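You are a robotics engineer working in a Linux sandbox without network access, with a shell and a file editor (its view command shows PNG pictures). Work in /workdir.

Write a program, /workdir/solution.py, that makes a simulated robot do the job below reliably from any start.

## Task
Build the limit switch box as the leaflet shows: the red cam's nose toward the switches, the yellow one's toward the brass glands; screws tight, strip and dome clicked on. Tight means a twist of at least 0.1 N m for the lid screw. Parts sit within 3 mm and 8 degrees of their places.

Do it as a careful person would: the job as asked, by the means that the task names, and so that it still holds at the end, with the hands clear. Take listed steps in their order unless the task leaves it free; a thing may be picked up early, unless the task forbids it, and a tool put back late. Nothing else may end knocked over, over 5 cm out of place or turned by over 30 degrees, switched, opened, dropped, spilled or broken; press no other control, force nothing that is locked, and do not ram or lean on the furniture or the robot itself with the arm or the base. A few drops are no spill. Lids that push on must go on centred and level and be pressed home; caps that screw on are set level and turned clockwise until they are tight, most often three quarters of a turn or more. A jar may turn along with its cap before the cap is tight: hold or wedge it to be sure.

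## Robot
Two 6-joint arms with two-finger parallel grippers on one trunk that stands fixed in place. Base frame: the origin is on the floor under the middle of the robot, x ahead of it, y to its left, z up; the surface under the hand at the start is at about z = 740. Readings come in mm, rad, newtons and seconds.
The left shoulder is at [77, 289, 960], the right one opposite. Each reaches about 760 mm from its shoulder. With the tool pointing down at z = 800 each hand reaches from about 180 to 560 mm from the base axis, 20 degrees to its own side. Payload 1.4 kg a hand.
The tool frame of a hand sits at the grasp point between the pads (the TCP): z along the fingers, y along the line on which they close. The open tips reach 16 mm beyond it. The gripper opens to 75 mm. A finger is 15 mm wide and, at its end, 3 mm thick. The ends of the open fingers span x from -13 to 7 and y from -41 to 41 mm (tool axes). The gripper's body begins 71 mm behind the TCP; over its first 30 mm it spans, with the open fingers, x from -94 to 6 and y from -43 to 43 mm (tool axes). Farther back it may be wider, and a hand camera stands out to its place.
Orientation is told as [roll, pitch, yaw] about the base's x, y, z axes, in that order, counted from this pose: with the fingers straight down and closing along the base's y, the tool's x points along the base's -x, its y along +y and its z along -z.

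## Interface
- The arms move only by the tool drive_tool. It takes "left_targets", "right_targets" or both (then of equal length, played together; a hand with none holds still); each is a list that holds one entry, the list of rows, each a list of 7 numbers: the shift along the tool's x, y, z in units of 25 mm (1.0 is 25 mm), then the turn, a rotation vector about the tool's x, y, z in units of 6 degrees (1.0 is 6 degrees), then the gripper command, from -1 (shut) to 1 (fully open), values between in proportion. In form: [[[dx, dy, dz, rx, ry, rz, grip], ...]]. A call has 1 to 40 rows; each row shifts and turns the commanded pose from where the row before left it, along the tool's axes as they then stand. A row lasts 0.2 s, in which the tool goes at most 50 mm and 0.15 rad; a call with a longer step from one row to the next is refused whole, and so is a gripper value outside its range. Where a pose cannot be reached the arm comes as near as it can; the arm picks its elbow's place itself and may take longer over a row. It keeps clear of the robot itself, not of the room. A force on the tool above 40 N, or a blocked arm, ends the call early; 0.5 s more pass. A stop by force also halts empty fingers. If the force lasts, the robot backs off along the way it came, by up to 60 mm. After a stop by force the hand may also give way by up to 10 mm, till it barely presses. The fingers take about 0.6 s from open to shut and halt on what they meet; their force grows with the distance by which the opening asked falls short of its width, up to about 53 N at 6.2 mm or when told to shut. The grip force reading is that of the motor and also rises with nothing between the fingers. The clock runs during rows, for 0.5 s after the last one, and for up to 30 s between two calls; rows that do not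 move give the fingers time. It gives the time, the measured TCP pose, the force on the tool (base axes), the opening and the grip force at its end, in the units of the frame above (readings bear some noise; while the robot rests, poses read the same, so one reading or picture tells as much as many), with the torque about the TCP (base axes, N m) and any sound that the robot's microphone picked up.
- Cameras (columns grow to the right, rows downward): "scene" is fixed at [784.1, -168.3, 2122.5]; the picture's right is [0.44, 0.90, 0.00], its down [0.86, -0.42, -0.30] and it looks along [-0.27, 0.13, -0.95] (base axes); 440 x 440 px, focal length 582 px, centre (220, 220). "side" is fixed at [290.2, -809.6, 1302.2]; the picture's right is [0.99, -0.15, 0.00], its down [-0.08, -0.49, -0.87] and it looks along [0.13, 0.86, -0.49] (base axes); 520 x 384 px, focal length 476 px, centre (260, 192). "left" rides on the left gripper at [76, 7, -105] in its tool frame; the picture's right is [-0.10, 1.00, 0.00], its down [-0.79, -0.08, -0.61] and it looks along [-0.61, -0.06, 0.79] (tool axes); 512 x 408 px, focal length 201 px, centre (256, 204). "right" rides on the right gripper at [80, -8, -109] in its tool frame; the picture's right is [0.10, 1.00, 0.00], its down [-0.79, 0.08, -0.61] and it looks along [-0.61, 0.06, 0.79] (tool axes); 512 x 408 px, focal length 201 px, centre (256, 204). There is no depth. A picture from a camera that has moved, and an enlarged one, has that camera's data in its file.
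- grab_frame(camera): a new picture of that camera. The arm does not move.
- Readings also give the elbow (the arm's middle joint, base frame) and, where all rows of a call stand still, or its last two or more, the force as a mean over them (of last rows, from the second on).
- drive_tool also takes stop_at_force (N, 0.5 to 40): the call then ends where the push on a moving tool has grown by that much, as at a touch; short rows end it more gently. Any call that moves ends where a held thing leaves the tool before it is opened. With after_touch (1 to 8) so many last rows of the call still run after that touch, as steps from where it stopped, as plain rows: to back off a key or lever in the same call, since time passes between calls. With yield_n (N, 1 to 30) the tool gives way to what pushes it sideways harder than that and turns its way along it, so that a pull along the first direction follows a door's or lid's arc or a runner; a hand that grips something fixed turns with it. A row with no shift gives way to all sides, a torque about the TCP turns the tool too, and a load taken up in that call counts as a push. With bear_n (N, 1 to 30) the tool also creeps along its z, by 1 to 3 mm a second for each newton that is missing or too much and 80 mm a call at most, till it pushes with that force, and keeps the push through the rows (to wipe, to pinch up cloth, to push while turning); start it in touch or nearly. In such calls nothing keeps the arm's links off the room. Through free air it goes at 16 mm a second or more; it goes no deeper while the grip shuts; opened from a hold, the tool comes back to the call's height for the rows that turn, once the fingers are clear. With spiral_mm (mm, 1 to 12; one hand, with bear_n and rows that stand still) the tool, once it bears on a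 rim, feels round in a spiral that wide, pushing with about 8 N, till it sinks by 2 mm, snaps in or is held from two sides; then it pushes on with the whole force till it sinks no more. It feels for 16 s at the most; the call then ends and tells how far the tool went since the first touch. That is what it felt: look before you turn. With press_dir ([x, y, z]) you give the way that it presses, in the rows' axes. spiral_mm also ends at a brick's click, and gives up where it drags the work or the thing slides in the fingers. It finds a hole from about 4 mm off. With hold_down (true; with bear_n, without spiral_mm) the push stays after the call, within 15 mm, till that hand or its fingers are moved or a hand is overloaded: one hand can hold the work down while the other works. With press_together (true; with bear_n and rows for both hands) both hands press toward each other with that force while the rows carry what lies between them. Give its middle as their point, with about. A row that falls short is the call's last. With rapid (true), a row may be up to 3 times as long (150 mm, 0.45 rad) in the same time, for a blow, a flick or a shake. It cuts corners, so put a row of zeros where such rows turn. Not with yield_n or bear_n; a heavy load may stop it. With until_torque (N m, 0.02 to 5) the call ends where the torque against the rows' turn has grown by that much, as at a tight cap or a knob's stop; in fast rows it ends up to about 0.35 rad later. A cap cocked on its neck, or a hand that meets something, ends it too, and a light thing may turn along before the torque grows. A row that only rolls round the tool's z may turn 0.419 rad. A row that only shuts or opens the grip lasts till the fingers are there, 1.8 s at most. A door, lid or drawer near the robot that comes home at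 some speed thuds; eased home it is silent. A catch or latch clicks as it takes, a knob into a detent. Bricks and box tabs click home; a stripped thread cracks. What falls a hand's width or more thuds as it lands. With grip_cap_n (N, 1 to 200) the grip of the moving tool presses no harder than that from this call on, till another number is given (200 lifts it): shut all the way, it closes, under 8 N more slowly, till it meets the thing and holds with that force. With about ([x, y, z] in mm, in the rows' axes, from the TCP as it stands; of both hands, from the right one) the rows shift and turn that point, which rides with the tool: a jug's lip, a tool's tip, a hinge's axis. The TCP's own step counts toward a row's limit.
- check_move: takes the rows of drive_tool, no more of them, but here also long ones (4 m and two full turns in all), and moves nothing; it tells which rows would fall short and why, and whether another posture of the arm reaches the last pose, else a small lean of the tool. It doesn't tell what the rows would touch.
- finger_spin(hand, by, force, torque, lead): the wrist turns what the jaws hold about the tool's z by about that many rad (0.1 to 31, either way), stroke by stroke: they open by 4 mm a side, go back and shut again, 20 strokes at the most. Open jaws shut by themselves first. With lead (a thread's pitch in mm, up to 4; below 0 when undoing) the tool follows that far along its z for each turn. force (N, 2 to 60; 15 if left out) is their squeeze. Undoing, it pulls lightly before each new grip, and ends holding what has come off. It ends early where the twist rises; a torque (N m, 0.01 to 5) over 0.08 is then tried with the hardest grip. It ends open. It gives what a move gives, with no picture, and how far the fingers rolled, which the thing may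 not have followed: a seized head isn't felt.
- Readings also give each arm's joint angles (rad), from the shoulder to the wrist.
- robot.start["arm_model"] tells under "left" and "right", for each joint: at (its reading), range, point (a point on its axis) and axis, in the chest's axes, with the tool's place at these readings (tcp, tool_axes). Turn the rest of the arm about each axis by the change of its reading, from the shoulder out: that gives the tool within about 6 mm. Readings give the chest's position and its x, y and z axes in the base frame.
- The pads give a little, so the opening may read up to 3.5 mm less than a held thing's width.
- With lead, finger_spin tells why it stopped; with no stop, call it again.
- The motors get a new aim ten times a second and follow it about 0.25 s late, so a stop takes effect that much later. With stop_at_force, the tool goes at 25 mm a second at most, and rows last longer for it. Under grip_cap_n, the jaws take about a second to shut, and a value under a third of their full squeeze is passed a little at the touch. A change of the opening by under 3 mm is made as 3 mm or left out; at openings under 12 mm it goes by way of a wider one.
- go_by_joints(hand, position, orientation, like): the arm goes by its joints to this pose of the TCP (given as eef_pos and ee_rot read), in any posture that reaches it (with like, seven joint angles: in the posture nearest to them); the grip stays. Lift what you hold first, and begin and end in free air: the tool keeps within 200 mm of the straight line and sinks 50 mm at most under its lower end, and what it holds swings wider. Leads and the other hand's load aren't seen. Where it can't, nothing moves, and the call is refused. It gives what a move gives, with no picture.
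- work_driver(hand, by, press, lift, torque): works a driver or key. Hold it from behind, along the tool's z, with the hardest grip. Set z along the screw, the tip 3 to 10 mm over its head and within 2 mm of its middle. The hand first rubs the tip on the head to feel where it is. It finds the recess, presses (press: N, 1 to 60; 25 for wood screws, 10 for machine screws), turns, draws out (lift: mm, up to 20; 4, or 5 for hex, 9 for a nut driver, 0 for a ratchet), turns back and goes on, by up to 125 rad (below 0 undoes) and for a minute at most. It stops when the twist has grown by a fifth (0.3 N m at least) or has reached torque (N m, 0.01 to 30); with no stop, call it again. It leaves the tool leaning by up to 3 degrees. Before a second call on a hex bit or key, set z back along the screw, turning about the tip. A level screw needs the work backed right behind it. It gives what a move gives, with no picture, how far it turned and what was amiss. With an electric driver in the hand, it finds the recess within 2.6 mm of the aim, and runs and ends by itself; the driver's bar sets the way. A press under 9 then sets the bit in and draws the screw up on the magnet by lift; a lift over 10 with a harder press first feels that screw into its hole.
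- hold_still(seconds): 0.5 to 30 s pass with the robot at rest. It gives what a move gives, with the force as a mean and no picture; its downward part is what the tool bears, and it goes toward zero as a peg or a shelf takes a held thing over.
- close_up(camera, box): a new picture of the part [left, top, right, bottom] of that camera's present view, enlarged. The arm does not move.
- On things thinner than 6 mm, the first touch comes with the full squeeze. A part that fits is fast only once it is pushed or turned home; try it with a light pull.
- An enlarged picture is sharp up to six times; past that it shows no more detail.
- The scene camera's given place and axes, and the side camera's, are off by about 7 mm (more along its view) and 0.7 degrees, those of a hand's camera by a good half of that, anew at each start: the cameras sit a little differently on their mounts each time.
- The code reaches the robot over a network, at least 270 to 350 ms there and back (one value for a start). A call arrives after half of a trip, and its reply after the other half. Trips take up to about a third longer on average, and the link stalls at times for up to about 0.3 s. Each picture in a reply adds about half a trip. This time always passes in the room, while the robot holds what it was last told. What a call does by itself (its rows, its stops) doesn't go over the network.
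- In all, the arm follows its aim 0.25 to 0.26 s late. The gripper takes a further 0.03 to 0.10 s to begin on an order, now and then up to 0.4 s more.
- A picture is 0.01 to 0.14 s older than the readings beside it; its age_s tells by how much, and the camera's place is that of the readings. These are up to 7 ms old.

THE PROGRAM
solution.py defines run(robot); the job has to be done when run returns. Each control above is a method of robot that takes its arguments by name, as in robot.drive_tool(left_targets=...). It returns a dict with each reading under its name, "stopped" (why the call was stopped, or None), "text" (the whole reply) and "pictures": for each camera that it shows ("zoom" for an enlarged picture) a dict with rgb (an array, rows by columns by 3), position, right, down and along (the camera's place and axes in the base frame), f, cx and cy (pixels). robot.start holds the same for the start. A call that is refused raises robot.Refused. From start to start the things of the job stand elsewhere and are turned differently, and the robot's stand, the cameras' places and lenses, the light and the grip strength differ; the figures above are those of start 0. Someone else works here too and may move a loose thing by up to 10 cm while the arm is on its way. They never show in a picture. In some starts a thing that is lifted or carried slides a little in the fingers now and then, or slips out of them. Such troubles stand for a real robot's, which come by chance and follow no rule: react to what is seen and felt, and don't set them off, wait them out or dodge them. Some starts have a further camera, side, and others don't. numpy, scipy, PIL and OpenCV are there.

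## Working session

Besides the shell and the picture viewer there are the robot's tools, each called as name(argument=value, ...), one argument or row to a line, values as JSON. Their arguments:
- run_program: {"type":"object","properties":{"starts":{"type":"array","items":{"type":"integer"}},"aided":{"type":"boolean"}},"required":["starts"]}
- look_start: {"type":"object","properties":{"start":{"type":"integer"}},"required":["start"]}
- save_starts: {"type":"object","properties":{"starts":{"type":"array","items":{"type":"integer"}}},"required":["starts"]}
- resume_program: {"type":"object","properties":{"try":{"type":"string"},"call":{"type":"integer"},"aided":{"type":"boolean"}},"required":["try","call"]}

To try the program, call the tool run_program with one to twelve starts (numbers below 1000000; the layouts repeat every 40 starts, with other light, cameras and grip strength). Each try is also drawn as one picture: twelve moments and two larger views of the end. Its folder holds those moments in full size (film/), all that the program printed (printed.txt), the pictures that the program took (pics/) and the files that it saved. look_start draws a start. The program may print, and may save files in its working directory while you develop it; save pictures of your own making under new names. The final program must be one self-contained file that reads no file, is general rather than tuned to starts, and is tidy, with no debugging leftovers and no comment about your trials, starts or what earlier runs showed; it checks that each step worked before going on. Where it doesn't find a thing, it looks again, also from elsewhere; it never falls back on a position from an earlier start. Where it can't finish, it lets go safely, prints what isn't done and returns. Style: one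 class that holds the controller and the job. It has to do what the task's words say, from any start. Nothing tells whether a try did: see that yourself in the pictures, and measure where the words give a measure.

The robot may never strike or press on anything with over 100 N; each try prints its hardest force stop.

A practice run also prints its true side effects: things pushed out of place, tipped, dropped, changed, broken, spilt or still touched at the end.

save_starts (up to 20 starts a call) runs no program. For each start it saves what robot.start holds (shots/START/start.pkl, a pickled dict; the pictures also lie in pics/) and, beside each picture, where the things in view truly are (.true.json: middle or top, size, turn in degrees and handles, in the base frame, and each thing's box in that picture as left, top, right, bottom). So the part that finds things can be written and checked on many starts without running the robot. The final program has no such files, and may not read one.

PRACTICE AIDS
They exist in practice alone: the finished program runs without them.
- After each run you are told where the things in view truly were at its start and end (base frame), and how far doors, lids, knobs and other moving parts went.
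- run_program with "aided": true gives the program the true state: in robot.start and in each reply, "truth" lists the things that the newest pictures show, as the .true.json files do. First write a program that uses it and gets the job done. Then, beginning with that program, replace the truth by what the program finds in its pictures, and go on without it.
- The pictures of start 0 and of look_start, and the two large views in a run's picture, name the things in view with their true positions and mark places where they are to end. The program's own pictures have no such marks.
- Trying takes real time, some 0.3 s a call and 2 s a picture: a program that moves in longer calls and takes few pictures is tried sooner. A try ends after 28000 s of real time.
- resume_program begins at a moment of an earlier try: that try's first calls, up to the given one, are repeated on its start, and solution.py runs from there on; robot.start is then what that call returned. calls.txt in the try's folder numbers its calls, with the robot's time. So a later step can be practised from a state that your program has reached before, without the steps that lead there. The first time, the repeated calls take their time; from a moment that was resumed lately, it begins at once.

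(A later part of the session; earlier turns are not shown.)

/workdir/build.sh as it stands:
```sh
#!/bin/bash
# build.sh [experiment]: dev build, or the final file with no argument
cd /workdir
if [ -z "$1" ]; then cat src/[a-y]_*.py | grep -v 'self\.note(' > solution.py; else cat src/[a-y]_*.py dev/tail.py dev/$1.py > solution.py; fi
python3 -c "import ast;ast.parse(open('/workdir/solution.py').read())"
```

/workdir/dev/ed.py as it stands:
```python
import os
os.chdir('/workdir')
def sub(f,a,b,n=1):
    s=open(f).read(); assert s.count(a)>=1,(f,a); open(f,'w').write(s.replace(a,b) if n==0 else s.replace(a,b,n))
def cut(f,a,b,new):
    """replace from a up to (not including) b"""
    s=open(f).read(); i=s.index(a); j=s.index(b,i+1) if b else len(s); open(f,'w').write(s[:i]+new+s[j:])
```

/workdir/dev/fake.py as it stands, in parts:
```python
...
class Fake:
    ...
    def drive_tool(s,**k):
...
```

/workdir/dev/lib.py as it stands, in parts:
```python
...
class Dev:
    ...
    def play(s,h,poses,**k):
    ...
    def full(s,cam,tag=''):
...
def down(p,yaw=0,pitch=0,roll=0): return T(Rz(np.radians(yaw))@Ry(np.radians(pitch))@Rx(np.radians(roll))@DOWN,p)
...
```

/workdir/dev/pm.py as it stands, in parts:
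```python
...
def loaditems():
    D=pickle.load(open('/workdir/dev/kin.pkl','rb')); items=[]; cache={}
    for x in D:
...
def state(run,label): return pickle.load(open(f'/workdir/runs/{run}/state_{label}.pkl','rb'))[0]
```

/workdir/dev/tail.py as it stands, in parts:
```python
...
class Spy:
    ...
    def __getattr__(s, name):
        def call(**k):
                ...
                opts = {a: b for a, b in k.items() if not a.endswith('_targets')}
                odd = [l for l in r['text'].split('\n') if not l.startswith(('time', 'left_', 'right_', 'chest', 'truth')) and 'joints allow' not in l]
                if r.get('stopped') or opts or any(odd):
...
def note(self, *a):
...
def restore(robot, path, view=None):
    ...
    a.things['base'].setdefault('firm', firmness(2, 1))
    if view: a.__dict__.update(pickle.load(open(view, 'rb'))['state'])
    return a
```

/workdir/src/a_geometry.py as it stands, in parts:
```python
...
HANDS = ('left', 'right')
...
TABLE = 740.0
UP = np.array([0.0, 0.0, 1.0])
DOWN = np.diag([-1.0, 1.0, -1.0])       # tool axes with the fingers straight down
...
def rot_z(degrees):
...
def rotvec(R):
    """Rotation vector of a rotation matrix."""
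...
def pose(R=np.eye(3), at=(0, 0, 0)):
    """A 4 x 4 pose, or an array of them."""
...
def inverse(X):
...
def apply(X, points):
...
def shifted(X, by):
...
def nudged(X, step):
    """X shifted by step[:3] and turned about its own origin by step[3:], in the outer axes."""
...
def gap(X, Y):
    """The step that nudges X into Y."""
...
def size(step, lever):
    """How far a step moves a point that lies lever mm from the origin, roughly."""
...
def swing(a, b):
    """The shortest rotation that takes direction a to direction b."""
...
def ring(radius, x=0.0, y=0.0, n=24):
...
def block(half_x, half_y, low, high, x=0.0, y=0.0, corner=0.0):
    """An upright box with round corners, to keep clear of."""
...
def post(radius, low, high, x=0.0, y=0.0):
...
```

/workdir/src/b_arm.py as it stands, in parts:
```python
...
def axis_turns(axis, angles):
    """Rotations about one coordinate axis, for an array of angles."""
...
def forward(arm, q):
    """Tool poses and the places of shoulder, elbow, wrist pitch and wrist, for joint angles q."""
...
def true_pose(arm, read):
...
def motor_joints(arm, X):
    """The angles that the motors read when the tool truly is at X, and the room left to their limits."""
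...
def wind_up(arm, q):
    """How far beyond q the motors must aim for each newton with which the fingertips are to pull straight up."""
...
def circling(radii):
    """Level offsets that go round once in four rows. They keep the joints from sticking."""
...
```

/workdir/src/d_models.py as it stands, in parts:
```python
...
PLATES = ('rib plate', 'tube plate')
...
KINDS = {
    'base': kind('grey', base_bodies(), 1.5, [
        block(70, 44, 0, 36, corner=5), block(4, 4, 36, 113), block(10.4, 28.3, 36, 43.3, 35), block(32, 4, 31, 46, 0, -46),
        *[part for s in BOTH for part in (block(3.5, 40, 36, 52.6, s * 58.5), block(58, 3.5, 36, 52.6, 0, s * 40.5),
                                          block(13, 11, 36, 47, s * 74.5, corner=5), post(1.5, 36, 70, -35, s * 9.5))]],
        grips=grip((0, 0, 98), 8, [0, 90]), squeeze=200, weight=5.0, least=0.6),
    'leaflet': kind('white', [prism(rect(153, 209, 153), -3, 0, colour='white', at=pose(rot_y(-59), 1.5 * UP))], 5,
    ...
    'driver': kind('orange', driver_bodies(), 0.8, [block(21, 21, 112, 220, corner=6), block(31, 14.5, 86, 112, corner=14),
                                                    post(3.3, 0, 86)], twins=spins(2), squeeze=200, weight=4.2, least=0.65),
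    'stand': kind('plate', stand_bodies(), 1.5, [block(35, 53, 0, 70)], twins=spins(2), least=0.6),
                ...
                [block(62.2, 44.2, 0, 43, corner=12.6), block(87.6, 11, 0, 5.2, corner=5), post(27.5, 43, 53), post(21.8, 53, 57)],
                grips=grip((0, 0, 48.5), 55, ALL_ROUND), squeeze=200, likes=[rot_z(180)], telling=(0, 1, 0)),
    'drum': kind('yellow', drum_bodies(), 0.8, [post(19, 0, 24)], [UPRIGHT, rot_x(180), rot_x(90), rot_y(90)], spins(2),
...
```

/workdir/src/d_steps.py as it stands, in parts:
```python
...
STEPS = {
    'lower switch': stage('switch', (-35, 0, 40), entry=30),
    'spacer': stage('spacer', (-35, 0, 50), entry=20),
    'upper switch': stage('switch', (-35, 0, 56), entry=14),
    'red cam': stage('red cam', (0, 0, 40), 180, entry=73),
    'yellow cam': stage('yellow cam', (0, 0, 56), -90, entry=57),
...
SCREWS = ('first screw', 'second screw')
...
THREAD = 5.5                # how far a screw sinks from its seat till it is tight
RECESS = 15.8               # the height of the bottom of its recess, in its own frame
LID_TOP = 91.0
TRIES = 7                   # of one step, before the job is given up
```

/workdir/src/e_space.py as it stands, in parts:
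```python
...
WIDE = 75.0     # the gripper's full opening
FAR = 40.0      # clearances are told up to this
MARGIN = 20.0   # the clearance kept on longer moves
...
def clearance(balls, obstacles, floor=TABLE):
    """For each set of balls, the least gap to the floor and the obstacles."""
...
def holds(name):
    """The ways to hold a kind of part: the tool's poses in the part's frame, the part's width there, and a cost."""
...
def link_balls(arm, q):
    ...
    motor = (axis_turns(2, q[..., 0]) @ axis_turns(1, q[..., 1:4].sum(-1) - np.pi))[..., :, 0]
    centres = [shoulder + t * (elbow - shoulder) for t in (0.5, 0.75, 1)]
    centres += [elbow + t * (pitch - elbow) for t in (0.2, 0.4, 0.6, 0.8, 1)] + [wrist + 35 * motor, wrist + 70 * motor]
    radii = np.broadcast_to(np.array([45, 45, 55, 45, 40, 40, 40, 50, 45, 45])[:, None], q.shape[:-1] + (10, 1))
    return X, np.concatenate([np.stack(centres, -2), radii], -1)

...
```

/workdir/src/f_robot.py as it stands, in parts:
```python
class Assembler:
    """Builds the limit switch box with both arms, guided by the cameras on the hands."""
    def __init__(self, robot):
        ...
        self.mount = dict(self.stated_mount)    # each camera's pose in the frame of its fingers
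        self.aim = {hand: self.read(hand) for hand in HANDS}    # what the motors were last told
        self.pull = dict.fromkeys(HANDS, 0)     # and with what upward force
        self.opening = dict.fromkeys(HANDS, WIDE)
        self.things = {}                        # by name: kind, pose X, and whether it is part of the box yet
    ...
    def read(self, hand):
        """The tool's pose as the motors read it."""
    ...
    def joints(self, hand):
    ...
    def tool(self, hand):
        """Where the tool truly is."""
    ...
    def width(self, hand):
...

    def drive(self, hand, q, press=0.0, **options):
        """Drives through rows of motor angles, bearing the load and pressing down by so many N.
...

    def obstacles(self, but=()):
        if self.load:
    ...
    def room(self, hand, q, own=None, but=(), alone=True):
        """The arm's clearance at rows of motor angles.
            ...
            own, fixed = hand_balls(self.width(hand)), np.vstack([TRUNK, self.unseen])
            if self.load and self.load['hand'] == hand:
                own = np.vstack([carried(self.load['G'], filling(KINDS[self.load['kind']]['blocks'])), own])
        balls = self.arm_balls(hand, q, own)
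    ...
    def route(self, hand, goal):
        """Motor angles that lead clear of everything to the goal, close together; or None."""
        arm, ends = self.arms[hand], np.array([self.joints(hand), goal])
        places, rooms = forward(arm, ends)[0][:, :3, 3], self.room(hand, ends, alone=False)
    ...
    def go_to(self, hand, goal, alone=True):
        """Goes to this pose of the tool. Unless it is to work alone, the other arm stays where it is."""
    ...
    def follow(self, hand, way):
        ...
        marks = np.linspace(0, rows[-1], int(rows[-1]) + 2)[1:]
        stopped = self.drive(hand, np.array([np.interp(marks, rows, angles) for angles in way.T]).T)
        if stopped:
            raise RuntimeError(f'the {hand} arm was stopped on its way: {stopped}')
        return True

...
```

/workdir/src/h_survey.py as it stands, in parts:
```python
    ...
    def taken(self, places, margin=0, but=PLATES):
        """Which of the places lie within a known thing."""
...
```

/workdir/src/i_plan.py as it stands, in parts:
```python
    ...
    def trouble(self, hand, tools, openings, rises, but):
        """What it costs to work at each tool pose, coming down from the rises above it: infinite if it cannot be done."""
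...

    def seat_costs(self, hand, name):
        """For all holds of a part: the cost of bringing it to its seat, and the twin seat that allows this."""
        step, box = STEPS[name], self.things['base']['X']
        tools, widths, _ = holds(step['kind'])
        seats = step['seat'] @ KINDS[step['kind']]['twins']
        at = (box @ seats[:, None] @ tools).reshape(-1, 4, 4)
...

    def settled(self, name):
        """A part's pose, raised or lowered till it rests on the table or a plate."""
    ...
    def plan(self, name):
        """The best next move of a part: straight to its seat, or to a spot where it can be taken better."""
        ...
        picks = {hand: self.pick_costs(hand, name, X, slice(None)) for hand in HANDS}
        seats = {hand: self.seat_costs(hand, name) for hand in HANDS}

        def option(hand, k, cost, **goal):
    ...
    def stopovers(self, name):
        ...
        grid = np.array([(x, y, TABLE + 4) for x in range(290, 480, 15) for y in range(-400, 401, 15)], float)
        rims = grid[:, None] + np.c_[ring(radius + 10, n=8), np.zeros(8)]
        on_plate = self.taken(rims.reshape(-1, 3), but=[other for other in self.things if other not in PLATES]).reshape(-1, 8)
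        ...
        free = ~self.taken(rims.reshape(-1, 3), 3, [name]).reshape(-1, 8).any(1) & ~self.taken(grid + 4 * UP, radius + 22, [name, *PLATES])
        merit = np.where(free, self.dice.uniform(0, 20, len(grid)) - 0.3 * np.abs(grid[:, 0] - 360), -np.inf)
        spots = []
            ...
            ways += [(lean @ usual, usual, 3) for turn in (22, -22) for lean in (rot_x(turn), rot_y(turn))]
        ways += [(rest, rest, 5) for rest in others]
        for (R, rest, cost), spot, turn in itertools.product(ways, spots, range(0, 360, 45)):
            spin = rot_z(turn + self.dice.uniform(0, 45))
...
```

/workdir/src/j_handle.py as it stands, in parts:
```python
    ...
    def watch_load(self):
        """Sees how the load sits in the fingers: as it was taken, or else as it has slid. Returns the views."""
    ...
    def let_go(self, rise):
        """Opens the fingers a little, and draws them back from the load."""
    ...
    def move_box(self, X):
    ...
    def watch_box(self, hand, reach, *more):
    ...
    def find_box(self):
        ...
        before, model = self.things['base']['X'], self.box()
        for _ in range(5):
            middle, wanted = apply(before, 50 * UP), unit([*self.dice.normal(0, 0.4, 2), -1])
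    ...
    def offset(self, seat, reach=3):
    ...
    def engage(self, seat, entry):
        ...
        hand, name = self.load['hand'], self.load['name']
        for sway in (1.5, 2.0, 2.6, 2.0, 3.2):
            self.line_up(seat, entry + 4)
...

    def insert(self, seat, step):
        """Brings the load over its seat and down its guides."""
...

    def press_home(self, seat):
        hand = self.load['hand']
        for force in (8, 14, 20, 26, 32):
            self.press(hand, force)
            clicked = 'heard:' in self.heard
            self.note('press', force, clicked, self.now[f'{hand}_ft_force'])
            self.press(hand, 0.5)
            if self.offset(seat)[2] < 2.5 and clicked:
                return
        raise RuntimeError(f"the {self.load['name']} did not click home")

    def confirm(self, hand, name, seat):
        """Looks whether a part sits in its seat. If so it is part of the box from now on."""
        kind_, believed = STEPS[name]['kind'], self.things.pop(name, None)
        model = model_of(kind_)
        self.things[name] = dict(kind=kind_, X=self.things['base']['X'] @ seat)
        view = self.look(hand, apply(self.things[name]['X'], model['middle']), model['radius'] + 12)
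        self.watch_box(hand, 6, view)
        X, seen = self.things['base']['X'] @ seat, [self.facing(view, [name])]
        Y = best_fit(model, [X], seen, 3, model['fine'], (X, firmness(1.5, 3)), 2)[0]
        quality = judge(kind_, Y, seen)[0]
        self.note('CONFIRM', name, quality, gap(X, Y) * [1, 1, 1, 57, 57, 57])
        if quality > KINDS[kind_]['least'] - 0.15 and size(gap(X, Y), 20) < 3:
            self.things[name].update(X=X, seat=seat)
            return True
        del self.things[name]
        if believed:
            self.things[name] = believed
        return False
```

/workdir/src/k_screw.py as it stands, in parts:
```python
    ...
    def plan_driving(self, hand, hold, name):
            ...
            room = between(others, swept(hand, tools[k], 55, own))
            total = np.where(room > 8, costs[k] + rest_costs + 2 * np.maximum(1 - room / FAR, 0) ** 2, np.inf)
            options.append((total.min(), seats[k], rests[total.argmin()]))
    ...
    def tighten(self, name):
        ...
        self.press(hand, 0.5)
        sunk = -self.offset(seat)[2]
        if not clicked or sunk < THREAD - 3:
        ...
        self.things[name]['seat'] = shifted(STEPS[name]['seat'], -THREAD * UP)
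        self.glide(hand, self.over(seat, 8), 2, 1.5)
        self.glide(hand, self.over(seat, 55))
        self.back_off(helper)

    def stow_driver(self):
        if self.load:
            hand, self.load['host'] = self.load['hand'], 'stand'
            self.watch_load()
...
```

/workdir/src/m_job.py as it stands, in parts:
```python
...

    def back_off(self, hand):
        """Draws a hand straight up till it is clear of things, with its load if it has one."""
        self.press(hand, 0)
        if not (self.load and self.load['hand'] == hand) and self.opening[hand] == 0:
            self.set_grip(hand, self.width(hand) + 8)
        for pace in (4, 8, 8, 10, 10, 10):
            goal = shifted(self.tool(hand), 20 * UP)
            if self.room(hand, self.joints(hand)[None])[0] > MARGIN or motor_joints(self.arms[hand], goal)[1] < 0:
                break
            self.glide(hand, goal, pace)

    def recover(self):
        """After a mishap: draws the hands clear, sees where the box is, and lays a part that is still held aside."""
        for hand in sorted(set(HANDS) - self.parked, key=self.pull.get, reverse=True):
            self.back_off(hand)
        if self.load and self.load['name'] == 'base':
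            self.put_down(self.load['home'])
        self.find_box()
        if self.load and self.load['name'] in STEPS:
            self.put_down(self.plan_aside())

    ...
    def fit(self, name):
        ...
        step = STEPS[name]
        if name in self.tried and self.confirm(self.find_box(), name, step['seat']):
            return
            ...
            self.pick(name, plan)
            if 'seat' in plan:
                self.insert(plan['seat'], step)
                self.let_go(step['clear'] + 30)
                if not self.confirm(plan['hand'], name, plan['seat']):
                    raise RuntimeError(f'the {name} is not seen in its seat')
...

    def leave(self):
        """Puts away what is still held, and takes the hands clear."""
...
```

View /workdir/runs/031_start17/film.png

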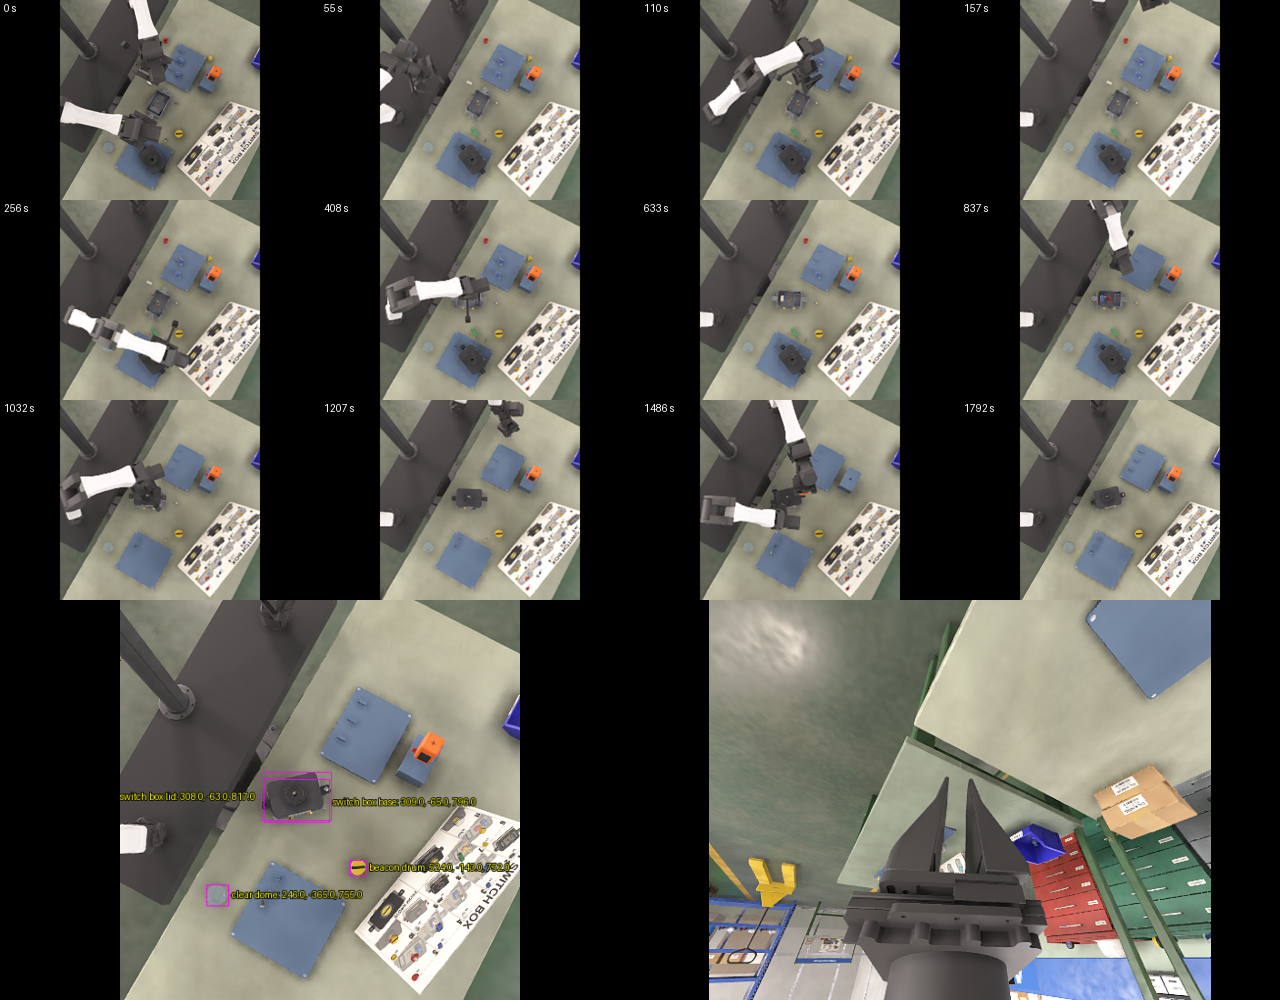

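```bash
cd /workdir/dev; export OMP_NUM_THREADS=1 OPENBLAS_NUM_THREADS=1; sed -n '/^def resting/,/^def /p' ../src/*.py | head -12; cat > /tmp/e1.py <<'E'
import sys; sys.path.insert(0,'/workdir/dev')
from ed import *
f='src/f_robot.py'
sub(f,"""        self.aim = {hand: self.read(hand) for hand in HANDS}    # what the motors were last told
        self.pull = dict.fromkeys(HANDS, 0)     # and with what upward force
""","""        self.aim = {hand: self.joints(hand) for hand in HANDS}  # where the joints are meant to be
        self.lead = dict.fromkeys(HANDS, np.zeros(6))           # how far beyond that the motors were told to go
        self.trim = dict.fromkeys(HANDS, np.zeros(6))           # the part of it that makes up for friction
""")
cut(f,"    def drive(self","    def obstacles(",'''    def held(self, hand):
        return self.load if self.load and self.load['hand'] == hand else None

    def drive(self, hand, q, press=0.0, **options):
        """Drives through rows of motor angles, bearing the load and pressing down by so many N."""
        arm, load = self.arms[hand], self.held(hand)
        leads = self.trim[hand] + ((KINDS[load['kind']]['weight'] if load else 0) - press) * wind_up(arm, q)
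        ramp = np.linspace(self.lead[hand], leads[0], int(np.abs(leads[0] - self.lead[hand]).max() / 0.015 + 1.7))
        path = forward(arm, np.vstack([self.aim[hand] + ramp, q + leads]))[0]
        rows = [np.round([*(step[:3, 3] / 25), *(np.degrees(rotvec(step)) / 6), self.opening[hand] / 37.5 - 1], 5).tolist()
                for step in inverse(path[:-1]) @ path[1:]]
        self.parked.discard(hand)
        self.heard = ''
        for first in range(0, len(rows), 40):
            self.now = self.robot.drive_tool(**{f'{hand}_targets': [rows[first:first + 40]]}, **options)
            self.heard += self.now['text']
            cut_short = self.now['stopped'] or 'out of reach' in self.now['text']
            if cut_short:
                break
        self.aim[hand] = self.joints(hand) if cut_short else q[-1]
        self.lead[hand] = leads[-1] * (not self.now['stopped'])
        if load:
            self.things[load['name']]['X'] = self.tool(hand) @ load['G']
            self.move_box(self.things['base']['X'])
            if self.width(hand) < 0.4 * load['width']:
                self.load = None
                raise RuntimeError(f"the {load['name']} slipped out of the fingers")
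        if cut_short:
            raise RuntimeError(f'the {hand} arm was stopped on its way')

    def glide(self, hand, goal, pace=10.0, sway=0.0, calm=0):
        """Moves the aim in a straight line, by pace mm a row and circling by sway mm.

        In calm rows more the circling dies away, which leaves each joint in the middle of its play.
        """
        arm = self.arms[hand]
        here = true_pose(arm, forward(arm, self.aim[hand])[0])
        step = gap(here, goal)
        count = int(size(step, 200) / pace) + 1
        path = np.array([nudged(here, step * min((k + 1) / count, 1)) for k in range(count + calm + 1)])
        self.drive(hand, motor_joints(arm, shifted(path, circling(np.r_[np.full(count, sway), 2 * 0.85 ** np.arange(calm), 0])))[0])

    def reach(self, hand, goal, within=1.5, pace=10.0):
        """Glides through free air, and comes to rest at the goal."""
        for _ in range(3):
            self.glide(hand, goal, pace, calm=9)
            miss = size(gap(self.tool(hand), goal), 40)
            self.trim[hand] = np.clip(self.trim[hand] + 0.8 * (self.aim[hand] - self.joints(hand)), -0.02, 0.02)
            if miss < within:
                return
        if miss > within + 3:
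            raise RuntimeError(f'the {hand} hand did not get where it should')

    def set_grip(self, hand, opening, **options):
        self.opening[hand] = min(opening, WIDE)
        self.stand_still(hand, 2, **options)

    def stand_still(self, hand, count, **options):
        self.drive(hand, np.tile(self.aim[hand], (count, 1)), **options)

    def press(self, hand, force):
        """Pushes straight down with this force, from where the tool stands."""
        q = self.joints(hand)
        self.aim[hand], self.lead[hand], self.trim[hand] = q, self.lead[hand] + self.aim[hand] - q, np.zeros(6)
        self.stand_still(hand, 3, press=force)

    def rub(self, hand, middle, radius):
        """Presses lightly, and spirals out from this pose of the tool and back."""
        path = shifted(np.tile(middle, (20, 1, 1)), circling(np.interp(range(20), [0, 3, 8, 18, 19], [1, 1, radius, 0.8, 0])))
        self.drive(hand, motor_joints(self.arms[hand], path)[0], press=2.0)

''')
sub(f,"            if self.load and self.load['hand'] == hand:\n","            if self.held(hand):\n")
sub(f,"""        stopped = self.drive(hand, np.array([np.interp(marks, rows, angles) for angles in way.T]).T)
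        if stopped:
            raise RuntimeError(f'the {hand} arm was stopped on its way: {stopped}')
""","""        self.trim[hand] = np.zeros(6)
        self.drive(hand, np.array([np.interp(marks, rows, angles) for angles in way.T]).T)
""")
sub(f,"arm, ends = self.arms[hand], np.array([self.joints(hand), goal])","arm, ends = self.arms[hand], np.array([self.aim[hand], goal])")

f='src/e_space.py'
sub(f,"""    centres = [shoulder + t * (elbow - shoulder) for t in (0.5, 0.75, 1)]
    centres += [elbow + t * (pitch - elbow) for t in (0.2, 0.4, 0.6, 0.8, 1)] + [wrist + 35 * motor, wrist + 70 * motor]
    radii = np.broadcast_to(np.array([45, 45, 55, 45, 40, 40, 40, 50, 45, 45])""","""    forearm = (axis_turns(2, q[..., 0]) @ axis_turns(1, q[..., 1:3].sum(-1)))[..., :, 2] * arm['fore'] * np.cos(arm['bend'])
    centres = [shoulder + t * (elbow - shoulder) for t in (0.5, 0.75, 1)]
    centres += [pitch - t * forearm for t in (1, 0.75, 0.5, 0.25, 0)] + [wrist + 35 * motor, wrist + 70 * motor]
    radii = np.broadcast_to(np.array([45, 45, 55, 45, 42, 40, 40, 50, 45, 45])""")

f='src/d_models.py'
sub(f,"squeeze=200, weight=5.0","squeeze=200, weight=11.7")
sub(f,"weight=4.2","weight=3.3")
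sub(f,"ALL_ROUND), squeeze=200, likes","ALL_ROUND), squeeze=200, weight=3.2, likes")
sub(f," block(10.4, 28.3, 36, 43.3, 35), block(32, 4, 31, 46, 0, -46),"," block(10.4, 28.3, 36, 43.3, 35),")
sub(f,"post(1.5, 36, 70, -35, s * 9.5))]],","post(1.5, 36, 70, -35, s * 9.5),\n                                          block(7, 4, 31, 46, s * 24, -46))]],")

f='src/d_steps.py'
sub(f,"LID_TOP = 91.0\n","""LID_TOP = 91.0
WALLS = [(pose(rot_z(turn)) @ pose(at=(out, 0, low)), high - low)     # the closed box's outer faces: lower edge, and height
         for turns, out, low, high in (((90, 270), 44.1, 31, LID_TOP), ((0, 180), 87.5, 36, 53.4)) for turn in turns]
""")

f='src/j_handle.py'
cut(f,"        for sway in (1.5, 2.0, 2.6, 2.0, 3.2):","    def insert(",'''        for radius in (1.8, 2.4, 3.2):
            self.line_up(seat, entry + 4)
            if self.load['slid'] and np.isinf(self.trouble(hand, self.over(seat, 1)[None], self.load['width'] + 7, [0], [name])[0]):
                raise RuntimeError(f'the {name} has slid too far in the fingers')
            aside = np.zeros(3)
            for _ in range(3):
                self.glide(hand, self.over(shifted(seat, aside), entry - 1), 1, 1)
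                self.rub(hand, self.over(shifted(seat, aside), entry - 1), radius)
                off = self.offset(seat)
                if off[2] < entry - 1.8:
                    return off[2]
                aside -= 0.8 * np.clip(off[:3] - [0, 0, entry - 0.5], -2, 2)
        raise RuntimeError(f'the {name} did not find its guides')

''')
cut(f,"    def press_home(","    def confirm(",'''    def press_home(self, seat):
        """Presses ever harder till the load clicks, then tries it with a light pull."""
        hand = self.load['hand']
        for force in (9, 15, 21, 27, 33):
            self.press(hand, force)
            self.note('press', force, self.now[f'{hand}_ft_force'])
            if 'heard:' in self.heard:
                break
        self.press(hand, 1)
        self.offset(seat)
        self.press(hand, -3)
        if self.offset(seat)[2] > 2:
            raise RuntimeError(f"the {self.load['name']} did not click home")

    def upend(self, wall, height):
        """Strokes a screw's shank up past a wall of the box, which swings it in the fingers till it points down."""
        hand = self.load['hand']

        def beside(away, up):
            return self.things['base']['X'] @ wall @ pose(DOWN, (away, 0, up)) @ pose(at=-apply(self.load['G'], HEAD * UP))

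        self.go_to(hand, beside(28, 90))
        self.set_grip(hand, 0, grip_cap_n=10)
        if not self.watch_box(hand, 8):
            raise RuntimeError('the box is not where it was')
        self.reach(hand, beside(28, -8), 3)
        self.watch_box(hand, 4)
        front = 8.5 - apply(self.load['G'], HEAD * UP)[0]
        for away, up in ((12.5, -8), (12, 2), (front, 16), (front, height + 10.5)):
            self.glide(hand, beside(away, up), 5 if up > 16 else 1.5)
            self.note('stroke', gap(beside(away, up), self.tool(hand))[:3], self.now[f'{hand}_ft_force'], self.width(hand), self.now[f'{hand}_grip_force'])
        head = pose(at=apply(self.load['G'], HEAD * UP))
        self.load['G'] = self.load['taken'] = head @ pose(swing(self.load['G'][:3, 2], -UP)) @ inverse(head) @ self.load['G']
        for away in (2, 0.5, -1, -2.5, -4):
            self.glide(hand, beside(away, height + 10.5), 1)
            self.watch_load()
            self.note('UPEND', away, np.degrees(np.arcsin(self.load['G'][:2, 2])), apply(self.load['G'], HEAD * UP), self.now[f'{hand}_ft_force'])
            if self.load['G'][0, 2] > -0.03:
                break
        self.glide(hand, beside(20, height + 25), 4)
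        self.set_grip(hand, 0, grip_cap_n=KINDS['screw']['squeeze'])

''')
sub(f,"quality > KINDS[kind_]['least'] - 0.15 and size","quality > KINDS[kind_]['least'] + 0.1 and size")
sub('src/d_steps.py',"RECESS = 15.8               # the height of the bottom of its recess, in its own frame","HEAD, RECESS = 16.5, 15.8   # the middle of its head and the bottom of its recess, from its tip")

f='src/i_plan.py'
sub(f,'''    def seat_costs(self, hand, name):
        """For all holds of a part:''','''    def seat_costs(self, hand, name, tools, widths):
        """For these holds of a part:''')
sub(f,"        tools, widths, _ = holds(step['kind'])\n        seats =","        seats =")
sub(f,"    def settled(self",'''    def plan_upending(self, hand):
        """A cost, and the wall of the box at which this hand can best swing a screw upright."""
        def cost(wall, height):
            tools = self.things['base']['X'] @ wall @ pose(np.array([DOWN, DOWN]), [(13, 0, 3), (29, 0, 3)])
            return self.trouble(hand, tools, 11, (0, 30, 60, 100), SCREWS).max() + 0.5 * (height < 30)

        return min(((cost(*wall), wall) for wall in WALLS), key=lambda option: option[0])

    def settled(self''')
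sub(f,"        seats = {hand: self.seat_costs(hand, name) for hand in HANDS}\n","""        seats = {hand: self.seat_costs(hand, name, tools, widths) for hand in HANDS}
        for hand, (cost, _) in seats.items() if name in SCREWS else ():
            upright, tip_forward = tools[:, 2, 2] < -0.99, (tools[:, 2, 0] < -0.4) & (tools[:, 2, 2] < 0.3) & (widths > 10)
            cost[tip_forward] = np.minimum(cost[tip_forward], cost[upright].min() + self.plan_upending(hand)[0])
""")
cut(f,"        rims = grid[:, None]","        merit = np.where","""        spot = np.array([(x, y, 0, 0) for x in range(-99, 100, 9) for y in range(-99, 100, 9) if np.hypot(x, y) < radius + 12], float)
        rims = grid[:, None] + np.c_[ring(radius + 10, n=8), np.zeros(8)]
        on_plate = self.taken(rims.reshape(-1, 3), but=[other for other in self.things if other not in PLATES]).reshape(-1, 8)
        grid[:, 2] = TABLE + 8 * on_plate.all(1)
        free = clearance(np.c_[grid + 3 * UP, 0 * grid[:, 0]][:, None] + spot, self.obstacles([name]), 0) > 0
        free &= ~self.taken(grid + 4 * UP, radius + 22, [name, *PLATES])
""")
sub(f,"        ways += [(rest, rest, 5) for rest in others]\n","        ways += [(rest, rest, 5) for rest in others] + ([(self.things[name]['X'][:3, :3], usual, 15)] if self.load else [])\n")

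f='src/m_job.py'
cut(f,"    def back_off(","        if self.load and self.load['name'] == 'base':",'''    def back_off(self, hand):
        """Draws a hand straight up till it is clear of things. A load comes along, unless it sits fast."""
        self.press(hand, 0)
        if not self.held(hand) and self.opening[hand] == 0:
            self.set_grip(hand, self.width(hand) + 8)
        for pace in (4, 8, 8, 10, 10, 10):
            goal = shifted(self.tool(hand), 20 * UP)
            if self.room(hand, self.joints(hand)[None])[0] > MARGIN or motor_joints(self.arms[hand], goal)[1] < 0:
                break
            self.glide(hand, goal, pace, 1)
            if self.held(hand) and goal[2, 3] - self.tool(hand)[2, 3] > 16:
                self.press(hand, 0)
                self.let_go(20)
        self.aim[hand] = self.joints(hand)

    def recover(self):
        """After a mishap: draws the hands clear, sees where the box is, and lays a part that is still held aside."""
        for hand in sorted(set(HANDS) - self.parked, key=lambda hand: not self.held(hand)):
            self.back_off(hand)
''')
cut(f,"        if name in self.tried and self.confirm(","        for _ in range(5):","""        if name in self.tried and self.things[name]['X'][2, 3] > TABLE + 35 and self.confirm(self.find_box(), name, step['seat']):
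            return
""")
sub(f,"""            if 'seat' in plan:
""","""            if 'seat' in plan:
                if name in SCREWS:
                    plan['seat'] = self.point_down(name)
""")
sub(f,"    def leave(self):",'''    def point_down(self, name):
        """Swings the held screw upright where that helps. Returns the seat that suits the hold."""
        hand = self.load['hand']
        cost, wall = self.plan_upending(hand)
        if np.isfinite(cost) and self.load['G'][0, 2] < -0.3:
            self.upend(*wall)
        cost, seats = self.seat_costs(hand, name, inverse(self.load['G'])[None], np.array([self.load['width']]))
        if np.isinf(cost[0]):
            raise RuntimeError(f'the {name} sits badly in the fingers')
        return seats[0]

    def leave(self):''')

f='src/k_screw.py'
sub(f,"np.where(room > 8, costs[k] + rest_costs + 2 * np.maximum(1 - room / FAR, 0) ** 2, np.inf)","np.where(room > 15, costs[k] + rest_costs + 4 * np.maximum(1 - room / 60, 0) ** 2, np.inf)")
cut(f,"        sunk = -self.offset(seat)[2]","    def stow_driver","""        self.glide(hand, self.over(seat, 8), 2, 1.5)
        self.glide(hand, self.over(seat, 55))
        self.back_off(helper)
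        if not (clicked and self.confirm(hand, name, shifted(STEPS[name]['seat'], -THREAD * UP))):
            raise RuntimeError(f'the {name} did not come tight')

""")
sub('dev/tail.py',"    if view: a.__dict__.update(pickle.load(open(view, 'rb'))['state'])\n","""    if view: a.__dict__.update(pickle.load(open(view, 'rb'))['state'])
    if not hasattr(a, 'lead'): a.aim = {h: a.joints(h) for h in HANDS}; a.lead = dict.fromkeys(HANDS, np.zeros(6)); a.trim = dict(a.lead)
""")
sub('dev/tail.py',"and 'joints allow' not in l]","and 'joints allow' not in l and 'stops so far' not in l]")
E
python3 /tmp/e1.py; sed -n '/^def pose/,/^def rot_x/p' ../src/a_geometry.py | head -70; grep -n "^def " ../src/a_geometry.py | cut -c1-110
```

```text
def resting(name, R, place):
    """The pose of a thing that lies on the table turned by R, with its middle over this place."""
    model = model_of(name)
    return pose(R, [*(place - R @ model['middle'])[:2], TABLE - (model['point'] @ R[2]).min()])


def leads(name, view, centre, reach):
def pose(R=np.eye(3), at=(0, 0, 0)):
    """A 4 x 4 pose, or an array of them."""
    X = np.zeros(np.broadcast_shapes(np.shape(R)[:-2], np.shape(at)[:-1]) + (4, 4))
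    X[..., :3, :3], X[..., :3, 3], X[..., 3, 3] = R, at, 1
    return X


def inverse(X):
    back = np.swapaxes(X[..., :3, :3], -1, -2)
    return pose(back, -(back @ X[..., :3, 3:])[..., 0])


def apply(X, points):
    return np.asarray(points, float) @ X[:3, :3].T + X[:3, 3]


def shifted(X, by):
    return pose(X[..., :3, :3], X[..., :3, 3] + by)


def nudged(X, step):
    """X shifted by step[:3] and turned about its own origin by step[3:], in the outer axes."""
    return pose(rot(step[3:]) @ X[:3, :3], X[:3, 3] + step[:3])


def gap(X, Y):
    """The step that nudges X into Y."""
    return np.r_[Y[:3, 3] - X[:3, 3], rotvec(Y[:3, :3] @ X[:3, :3].T)]


def size(step, lever):
    """How far a step moves a point that lies lever mm from the origin, roughly."""
    return float(np.linalg.norm(np.r_[step[:3], lever * step[3:]]))


def firmness(mm, degrees, axes=np.eye(3), about=np.zeros(3)):
    """A 6 x 6 matrix that holds a pose to within so many mm and degrees, along and about the axes.

    The mm hold for the point to which about leads from the pose's origin.
    """
    J = np.kron(np.eye(2), axes.T)
    J[:3, 3:] = cross(about, axes.T)
    return J.T @ np.diag(np.r_[mm * np.ones(3), np.radians(degrees) * np.ones(3)] ** -2) @ J


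def loosened(firm, mm, degrees):
    """A firmness, after errors of so many mm and degrees have been added."""
    return np.linalg.inv(np.linalg.inv(firm) + np.linalg.inv(firmness(mm, degrees)))


def unit(v):
    v = np.asarray(v, float)
    return v / np.maximum(np.linalg.norm(v, axis=-1, keepdims=True), 1e-12)


def cross(a, b):
    return np.stack([a[..., 1] * b[..., 2] - a[..., 2] * b[..., 1],
                     a[..., 2] * b[..., 0] - a[..., 0] * b[..., 2],
                     a[..., 0] * b[..., 1] - a[..., 1] * b[..., 0]], -1)


def angle(a, b):
    """Angle between two directions, in degrees."""
    return float(np.degrees(np.arccos(np.clip(unit(a) @ unit(b), -1, 1))))


def swing(a, b):
    """The shortest rotation that takes direction a to direction b."""
    axis = cross(unit(a), unit(b))
    if np.linalg.norm(axis) < 1e-9:
18:def rot(vector):
22:def rot_x(degrees):
26:def rot_y(degrees):
30:def rot_z(degrees):
34:def rotvec(R):
43:def pose(R=np.eye(3), at=(0, 0, 0)):
50:def inverse(X):
55:def apply(X, points):
59:def shifted(X, by):
63:def nudged(X, step):
68:def gap(X, Y):
73:def size(step, lever):
78:def firmness(mm, degrees, axes=np.eye(3), about=np.zeros(3)):
88:def loosened(firm, mm, degrees):
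93:def unit(v):
98:def cross(a, b):
104:def angle(a, b):
109:def swing(a, b):
117:def heading(X):
123:def ring(radius, x=0.0, y=0.0, n=24):
128:def rect(half_x, half_y, x=0.0, y=0.0, corner=0.0, n=5):
140:def loft(*levels, colour=None, at=None, weight=1.0):
155:def fan(outline):
162:def prism(outline, low, high, **options):
166:def turned(*profile, x=0.0, y=0.0, n=32, **options):
171:def mark(outline, z, colour=None, at=None, weight=1.0):
180:def placed(body, at):
188:def block(half_x, half_y, low, high, x=0.0, y=0.0, corner=0.0):
193:def post(radius, low, high, x=0.0, y=0.0):
197:def face_normals(faces):
202:def spread(sizes, count):
210:def shape(bodies, spacing, layout=None):
234:def camera_pose(picture):
239:def make_view(picture, camera):
247:def moved_view(view, X):
252:def project(view, points):
257:def rays(view, pixels):
262:def on_level(view, pixels, z):
268:def in_frame(view, pixels, margin=0):
273:def hidden(points, faces, eye):
287:def in_sight(view, points):
291:def visible_edges(model, X, view, limit=700):
305:def find_steps(view, pixels, normals, reach, keep=4):
326:def match_edges(model, X, view, reach, limit=700):
341:def edge_errors(match, points, width):
355:def fit_pose(model, X, views, reach, fine=0.2, prior=None, limit=700):
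```

```bash
cd /workdir/dev; export OMP_NUM_THREADS=1 OPENBLAS_NUM_THREADS=1; python3 - <<'E'
from ed import *
sub('src/m_job.py',"""        if name in self.tried and self.things[name]['X'][2, 3] > TABLE + 35 and self.confirm(self.find_box(), name, step['seat']):
""","""        if name in self.things and self.things[name]['X'][2, 3] > TABLE + 35 and self.confirm(self.find_box(), name, step['seat']):
""")
E
cat > res.py <<'E'


def run(robot):
    # dev/resume.txt: lines "start run label [stop label]"
    start = os.getcwd().split('start')[-1]
    _, src, label, *stop = [l.split() for l in open('/workdir/dev/resume.txt') if l.split()[0] == start][-1]
    a = restore(Spy(robot), f'/workdir/runs/{src}_start{start}/state_{label}.pkl')
    order = ['find_the_things', 'set_the_base_within_reach', 'lower_switch', 'spacer', 'upper_switch', 'red_cam', 'yellow_cam', 'strip',
             'set_the_base_within_reach_of_the_driver', 'lid', 'first_screw', 'second_screw', 'tighten_the_first_screw', 'tighten_the_second_screw',
             'put_the_driver_back', 'drum', 'dome']
    count, persist = [0], Assembler.persist

    def skipping(self, *job):
        count[0] += 1
        if stop and count[0] > order.index(stop[0]) + 1: raise SystemError
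        if count[0] > order.index(label) + 1:
            Assembler.note = note
            persist(self, *job)
    Assembler.persist = skipping; Assembler.note = lambda *a: None
    try:
        a.build()
    except SystemError:
        pass
    except Exception:
        a.note(traceback.format_exc()); print('CRASHED')
E
echo "22 031 lid second_screw" > resume.txt
cat > /tmp/t2.py <<'E'
import sys; sys.path.insert(0,'/workdir/dev')
from pm import *
from fake import Assembler, Fake
for run in ('031_start22','031_start17'):
  a=Assembler(Fake(int(run[9:]))); S=state(run,'lid'); S.pop('aim'); a.__dict__.update(S)
  print([(h,a.plan_upending(h)[0]) for h in HANDS])
  for n in SCREWS:
    for k in range(4):
        t0=time.time(); p=a.plan(n); G=inverse(p['tool'])
        print(n,p['hand'],round(p['cost'],1),'put' in p, np.degrees(np.arctan2(G[0,2],-G[2,2])).round(), p.get('put',G)[:3,3], round(time.time()-t0))
        if 'seat' in p: break
        a.things[n]['X']=p['put']
    del a.things[n]
  t0=time.time(); p=a.plan_driver(); print(p['cost'],p['hand'],time.time()-t0)
E
python3 /tmp/t2.py; cd ..; ./build.sh res
```

```text
[('left', np.float64(0.9943885805945852)), ('right', np.float64(0.14074789373027685))]
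first screw right 6.4 True 75.0 [ 366.6  -319.18  751.05] 4
first screw right 2.1 False -75.0 [15.94 -0.   18.27] 1
second screw right 7.8 True -105.0 [466.96  -3.81 743.05] 2
second screw left 2.2 False -75.0 [15.94 -0.   16.27] 1
1.332344595126612 left 10.488598585128784
[('left', np.float64(inf)), ('right', np.float64(0.14094487218317814))]
first screw left 7.3 True -75.0 [285.8  161.69 743.05] 3
first screw right 1.7 False -105.0 [19.44 -0.    9.23] 1
second screw right 9.2 True 75.0 [ 374.23 -338.73  751.05] 2
second screw right 5.2 False 45.0 [-11.67  -0.    25.67] 1
1.6130134171173038 left 10.43016004562378
```

resume_program(
  try="031_start22",
  call=486,
)

```text
start 22: the program ran to its end; ended at 2298 s after 629 calls; force stops 0; side effects: none; picture: runs/032_start22/film.png
truly, at the start (base frame, mm): switch box base middle [476.0, 29.0, 796.0], turned -87.0 degrees; micro switch middle [348.0, 231.0, 753.0], turned -110.0 degrees; micro switch middle [296.0, 193.0, 753.0], turned -85.0 degrees; switch spacer middle [311.0, 150.0, 751.0], turned 116.0 degrees; red cam middle [206.0, 78.0, 748.0], turned -37.0 degrees; yellow cam middle [407.0, 198.0, 756.0], turned 141.0 degrees; switch box lid middle [487.0, -291.0, 777.0], turned -85.0 degrees; beacon drum middle [383.0, -362.0, 760.0], turned -52.0 degrees; terminal strip middle [380.0, -98.0, 748.0], turned 134.0 degrees; lid screw middle [578.0, -377.0, 744.0], turned -88.0 degrees; clear dome middle [360.0, -470.0, 755.0], turned -36.0 degrees; electric cross screwdriver middle [484.0, 210.0, 899.0], turned -85.0 degrees; way bar (green end pushed in: it drives in; red: o middle [479.0, 210.0, 848.0], slid to 5.0 (shut -5.0, open 5.0); electric cross screwdriver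 shaft middle [485.0, 210.0, 795.0], turned to 0.0 degrees (shut 0.0, open 360.0); leaflet middle [697.0, -122.0, 873.0], turned -85.0 degrees
truly, at the end (base frame, mm): switch box base middle [355.0, 27.0, 796.0], turned -155.0 degrees; micro switch middle [385.0, 38.0, 785.0], turned -154.0 degrees; micro switch middle [353.0, 171.0, 753.0], turned -80.0 degrees; switch spacer middle [388.0, 39.0, 793.0], turned -155.0 degrees; red cam middle [359.0, 25.0, 788.0], turned 25.0 degrees; yellow cam middle [355.0, 27.0, 804.0], turned 116.0 degrees; switch box lid middle [356.0, 24.0, 816.0], turned -155.0 degrees; beacon drum middle [383.0, -362.0, 760.0], turned -52.0 degrees; terminal strip middle [325.0, 9.0, 788.0], turned -154.0 degrees; lid screw middle [424.0, 57.0, 798.0], turned 167.0 degrees; clear dome middle [360.0, -470.0, 755.0], turned -36.0 degrees; way bar (green end pushed in: it drives in; red: o middle [479.0, 210.0, 848.0], slid to 5.0 (shut -5.0, open 5.0); electric cross screwdriver middle [484.0, 210.0, 899.0], turned -85.0 degrees; electric cross screwdriver shaft middle [485.0, 210.0, 795.0], turned to 0.0 degrees (shut 0.0, open 360.0); leaflet middle [697.0, -122.0, 873.0], turned -85.0 degrees
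truly, parts that move: way bar (green end pushed in: it drives in; red: o slides from -5 (shut) to 5 (open) mm: 5 at the start, 5 to 5 on the way, 5 at the end; electric cross screwdriver shaft turns from 0 (shut) to 360 (open) degrees: 0 at the start, 0 to 0 on the way, 0 at the end
Mishap: the first screw sits badly in the fingers
Mishap: the left hand did not get where it should
Mishap: the second screw sits badly in the fingers
Mishap: the second screw did not go down
Mishap: the second screw did not go down
Mishap: the left hand did not get where it should
```

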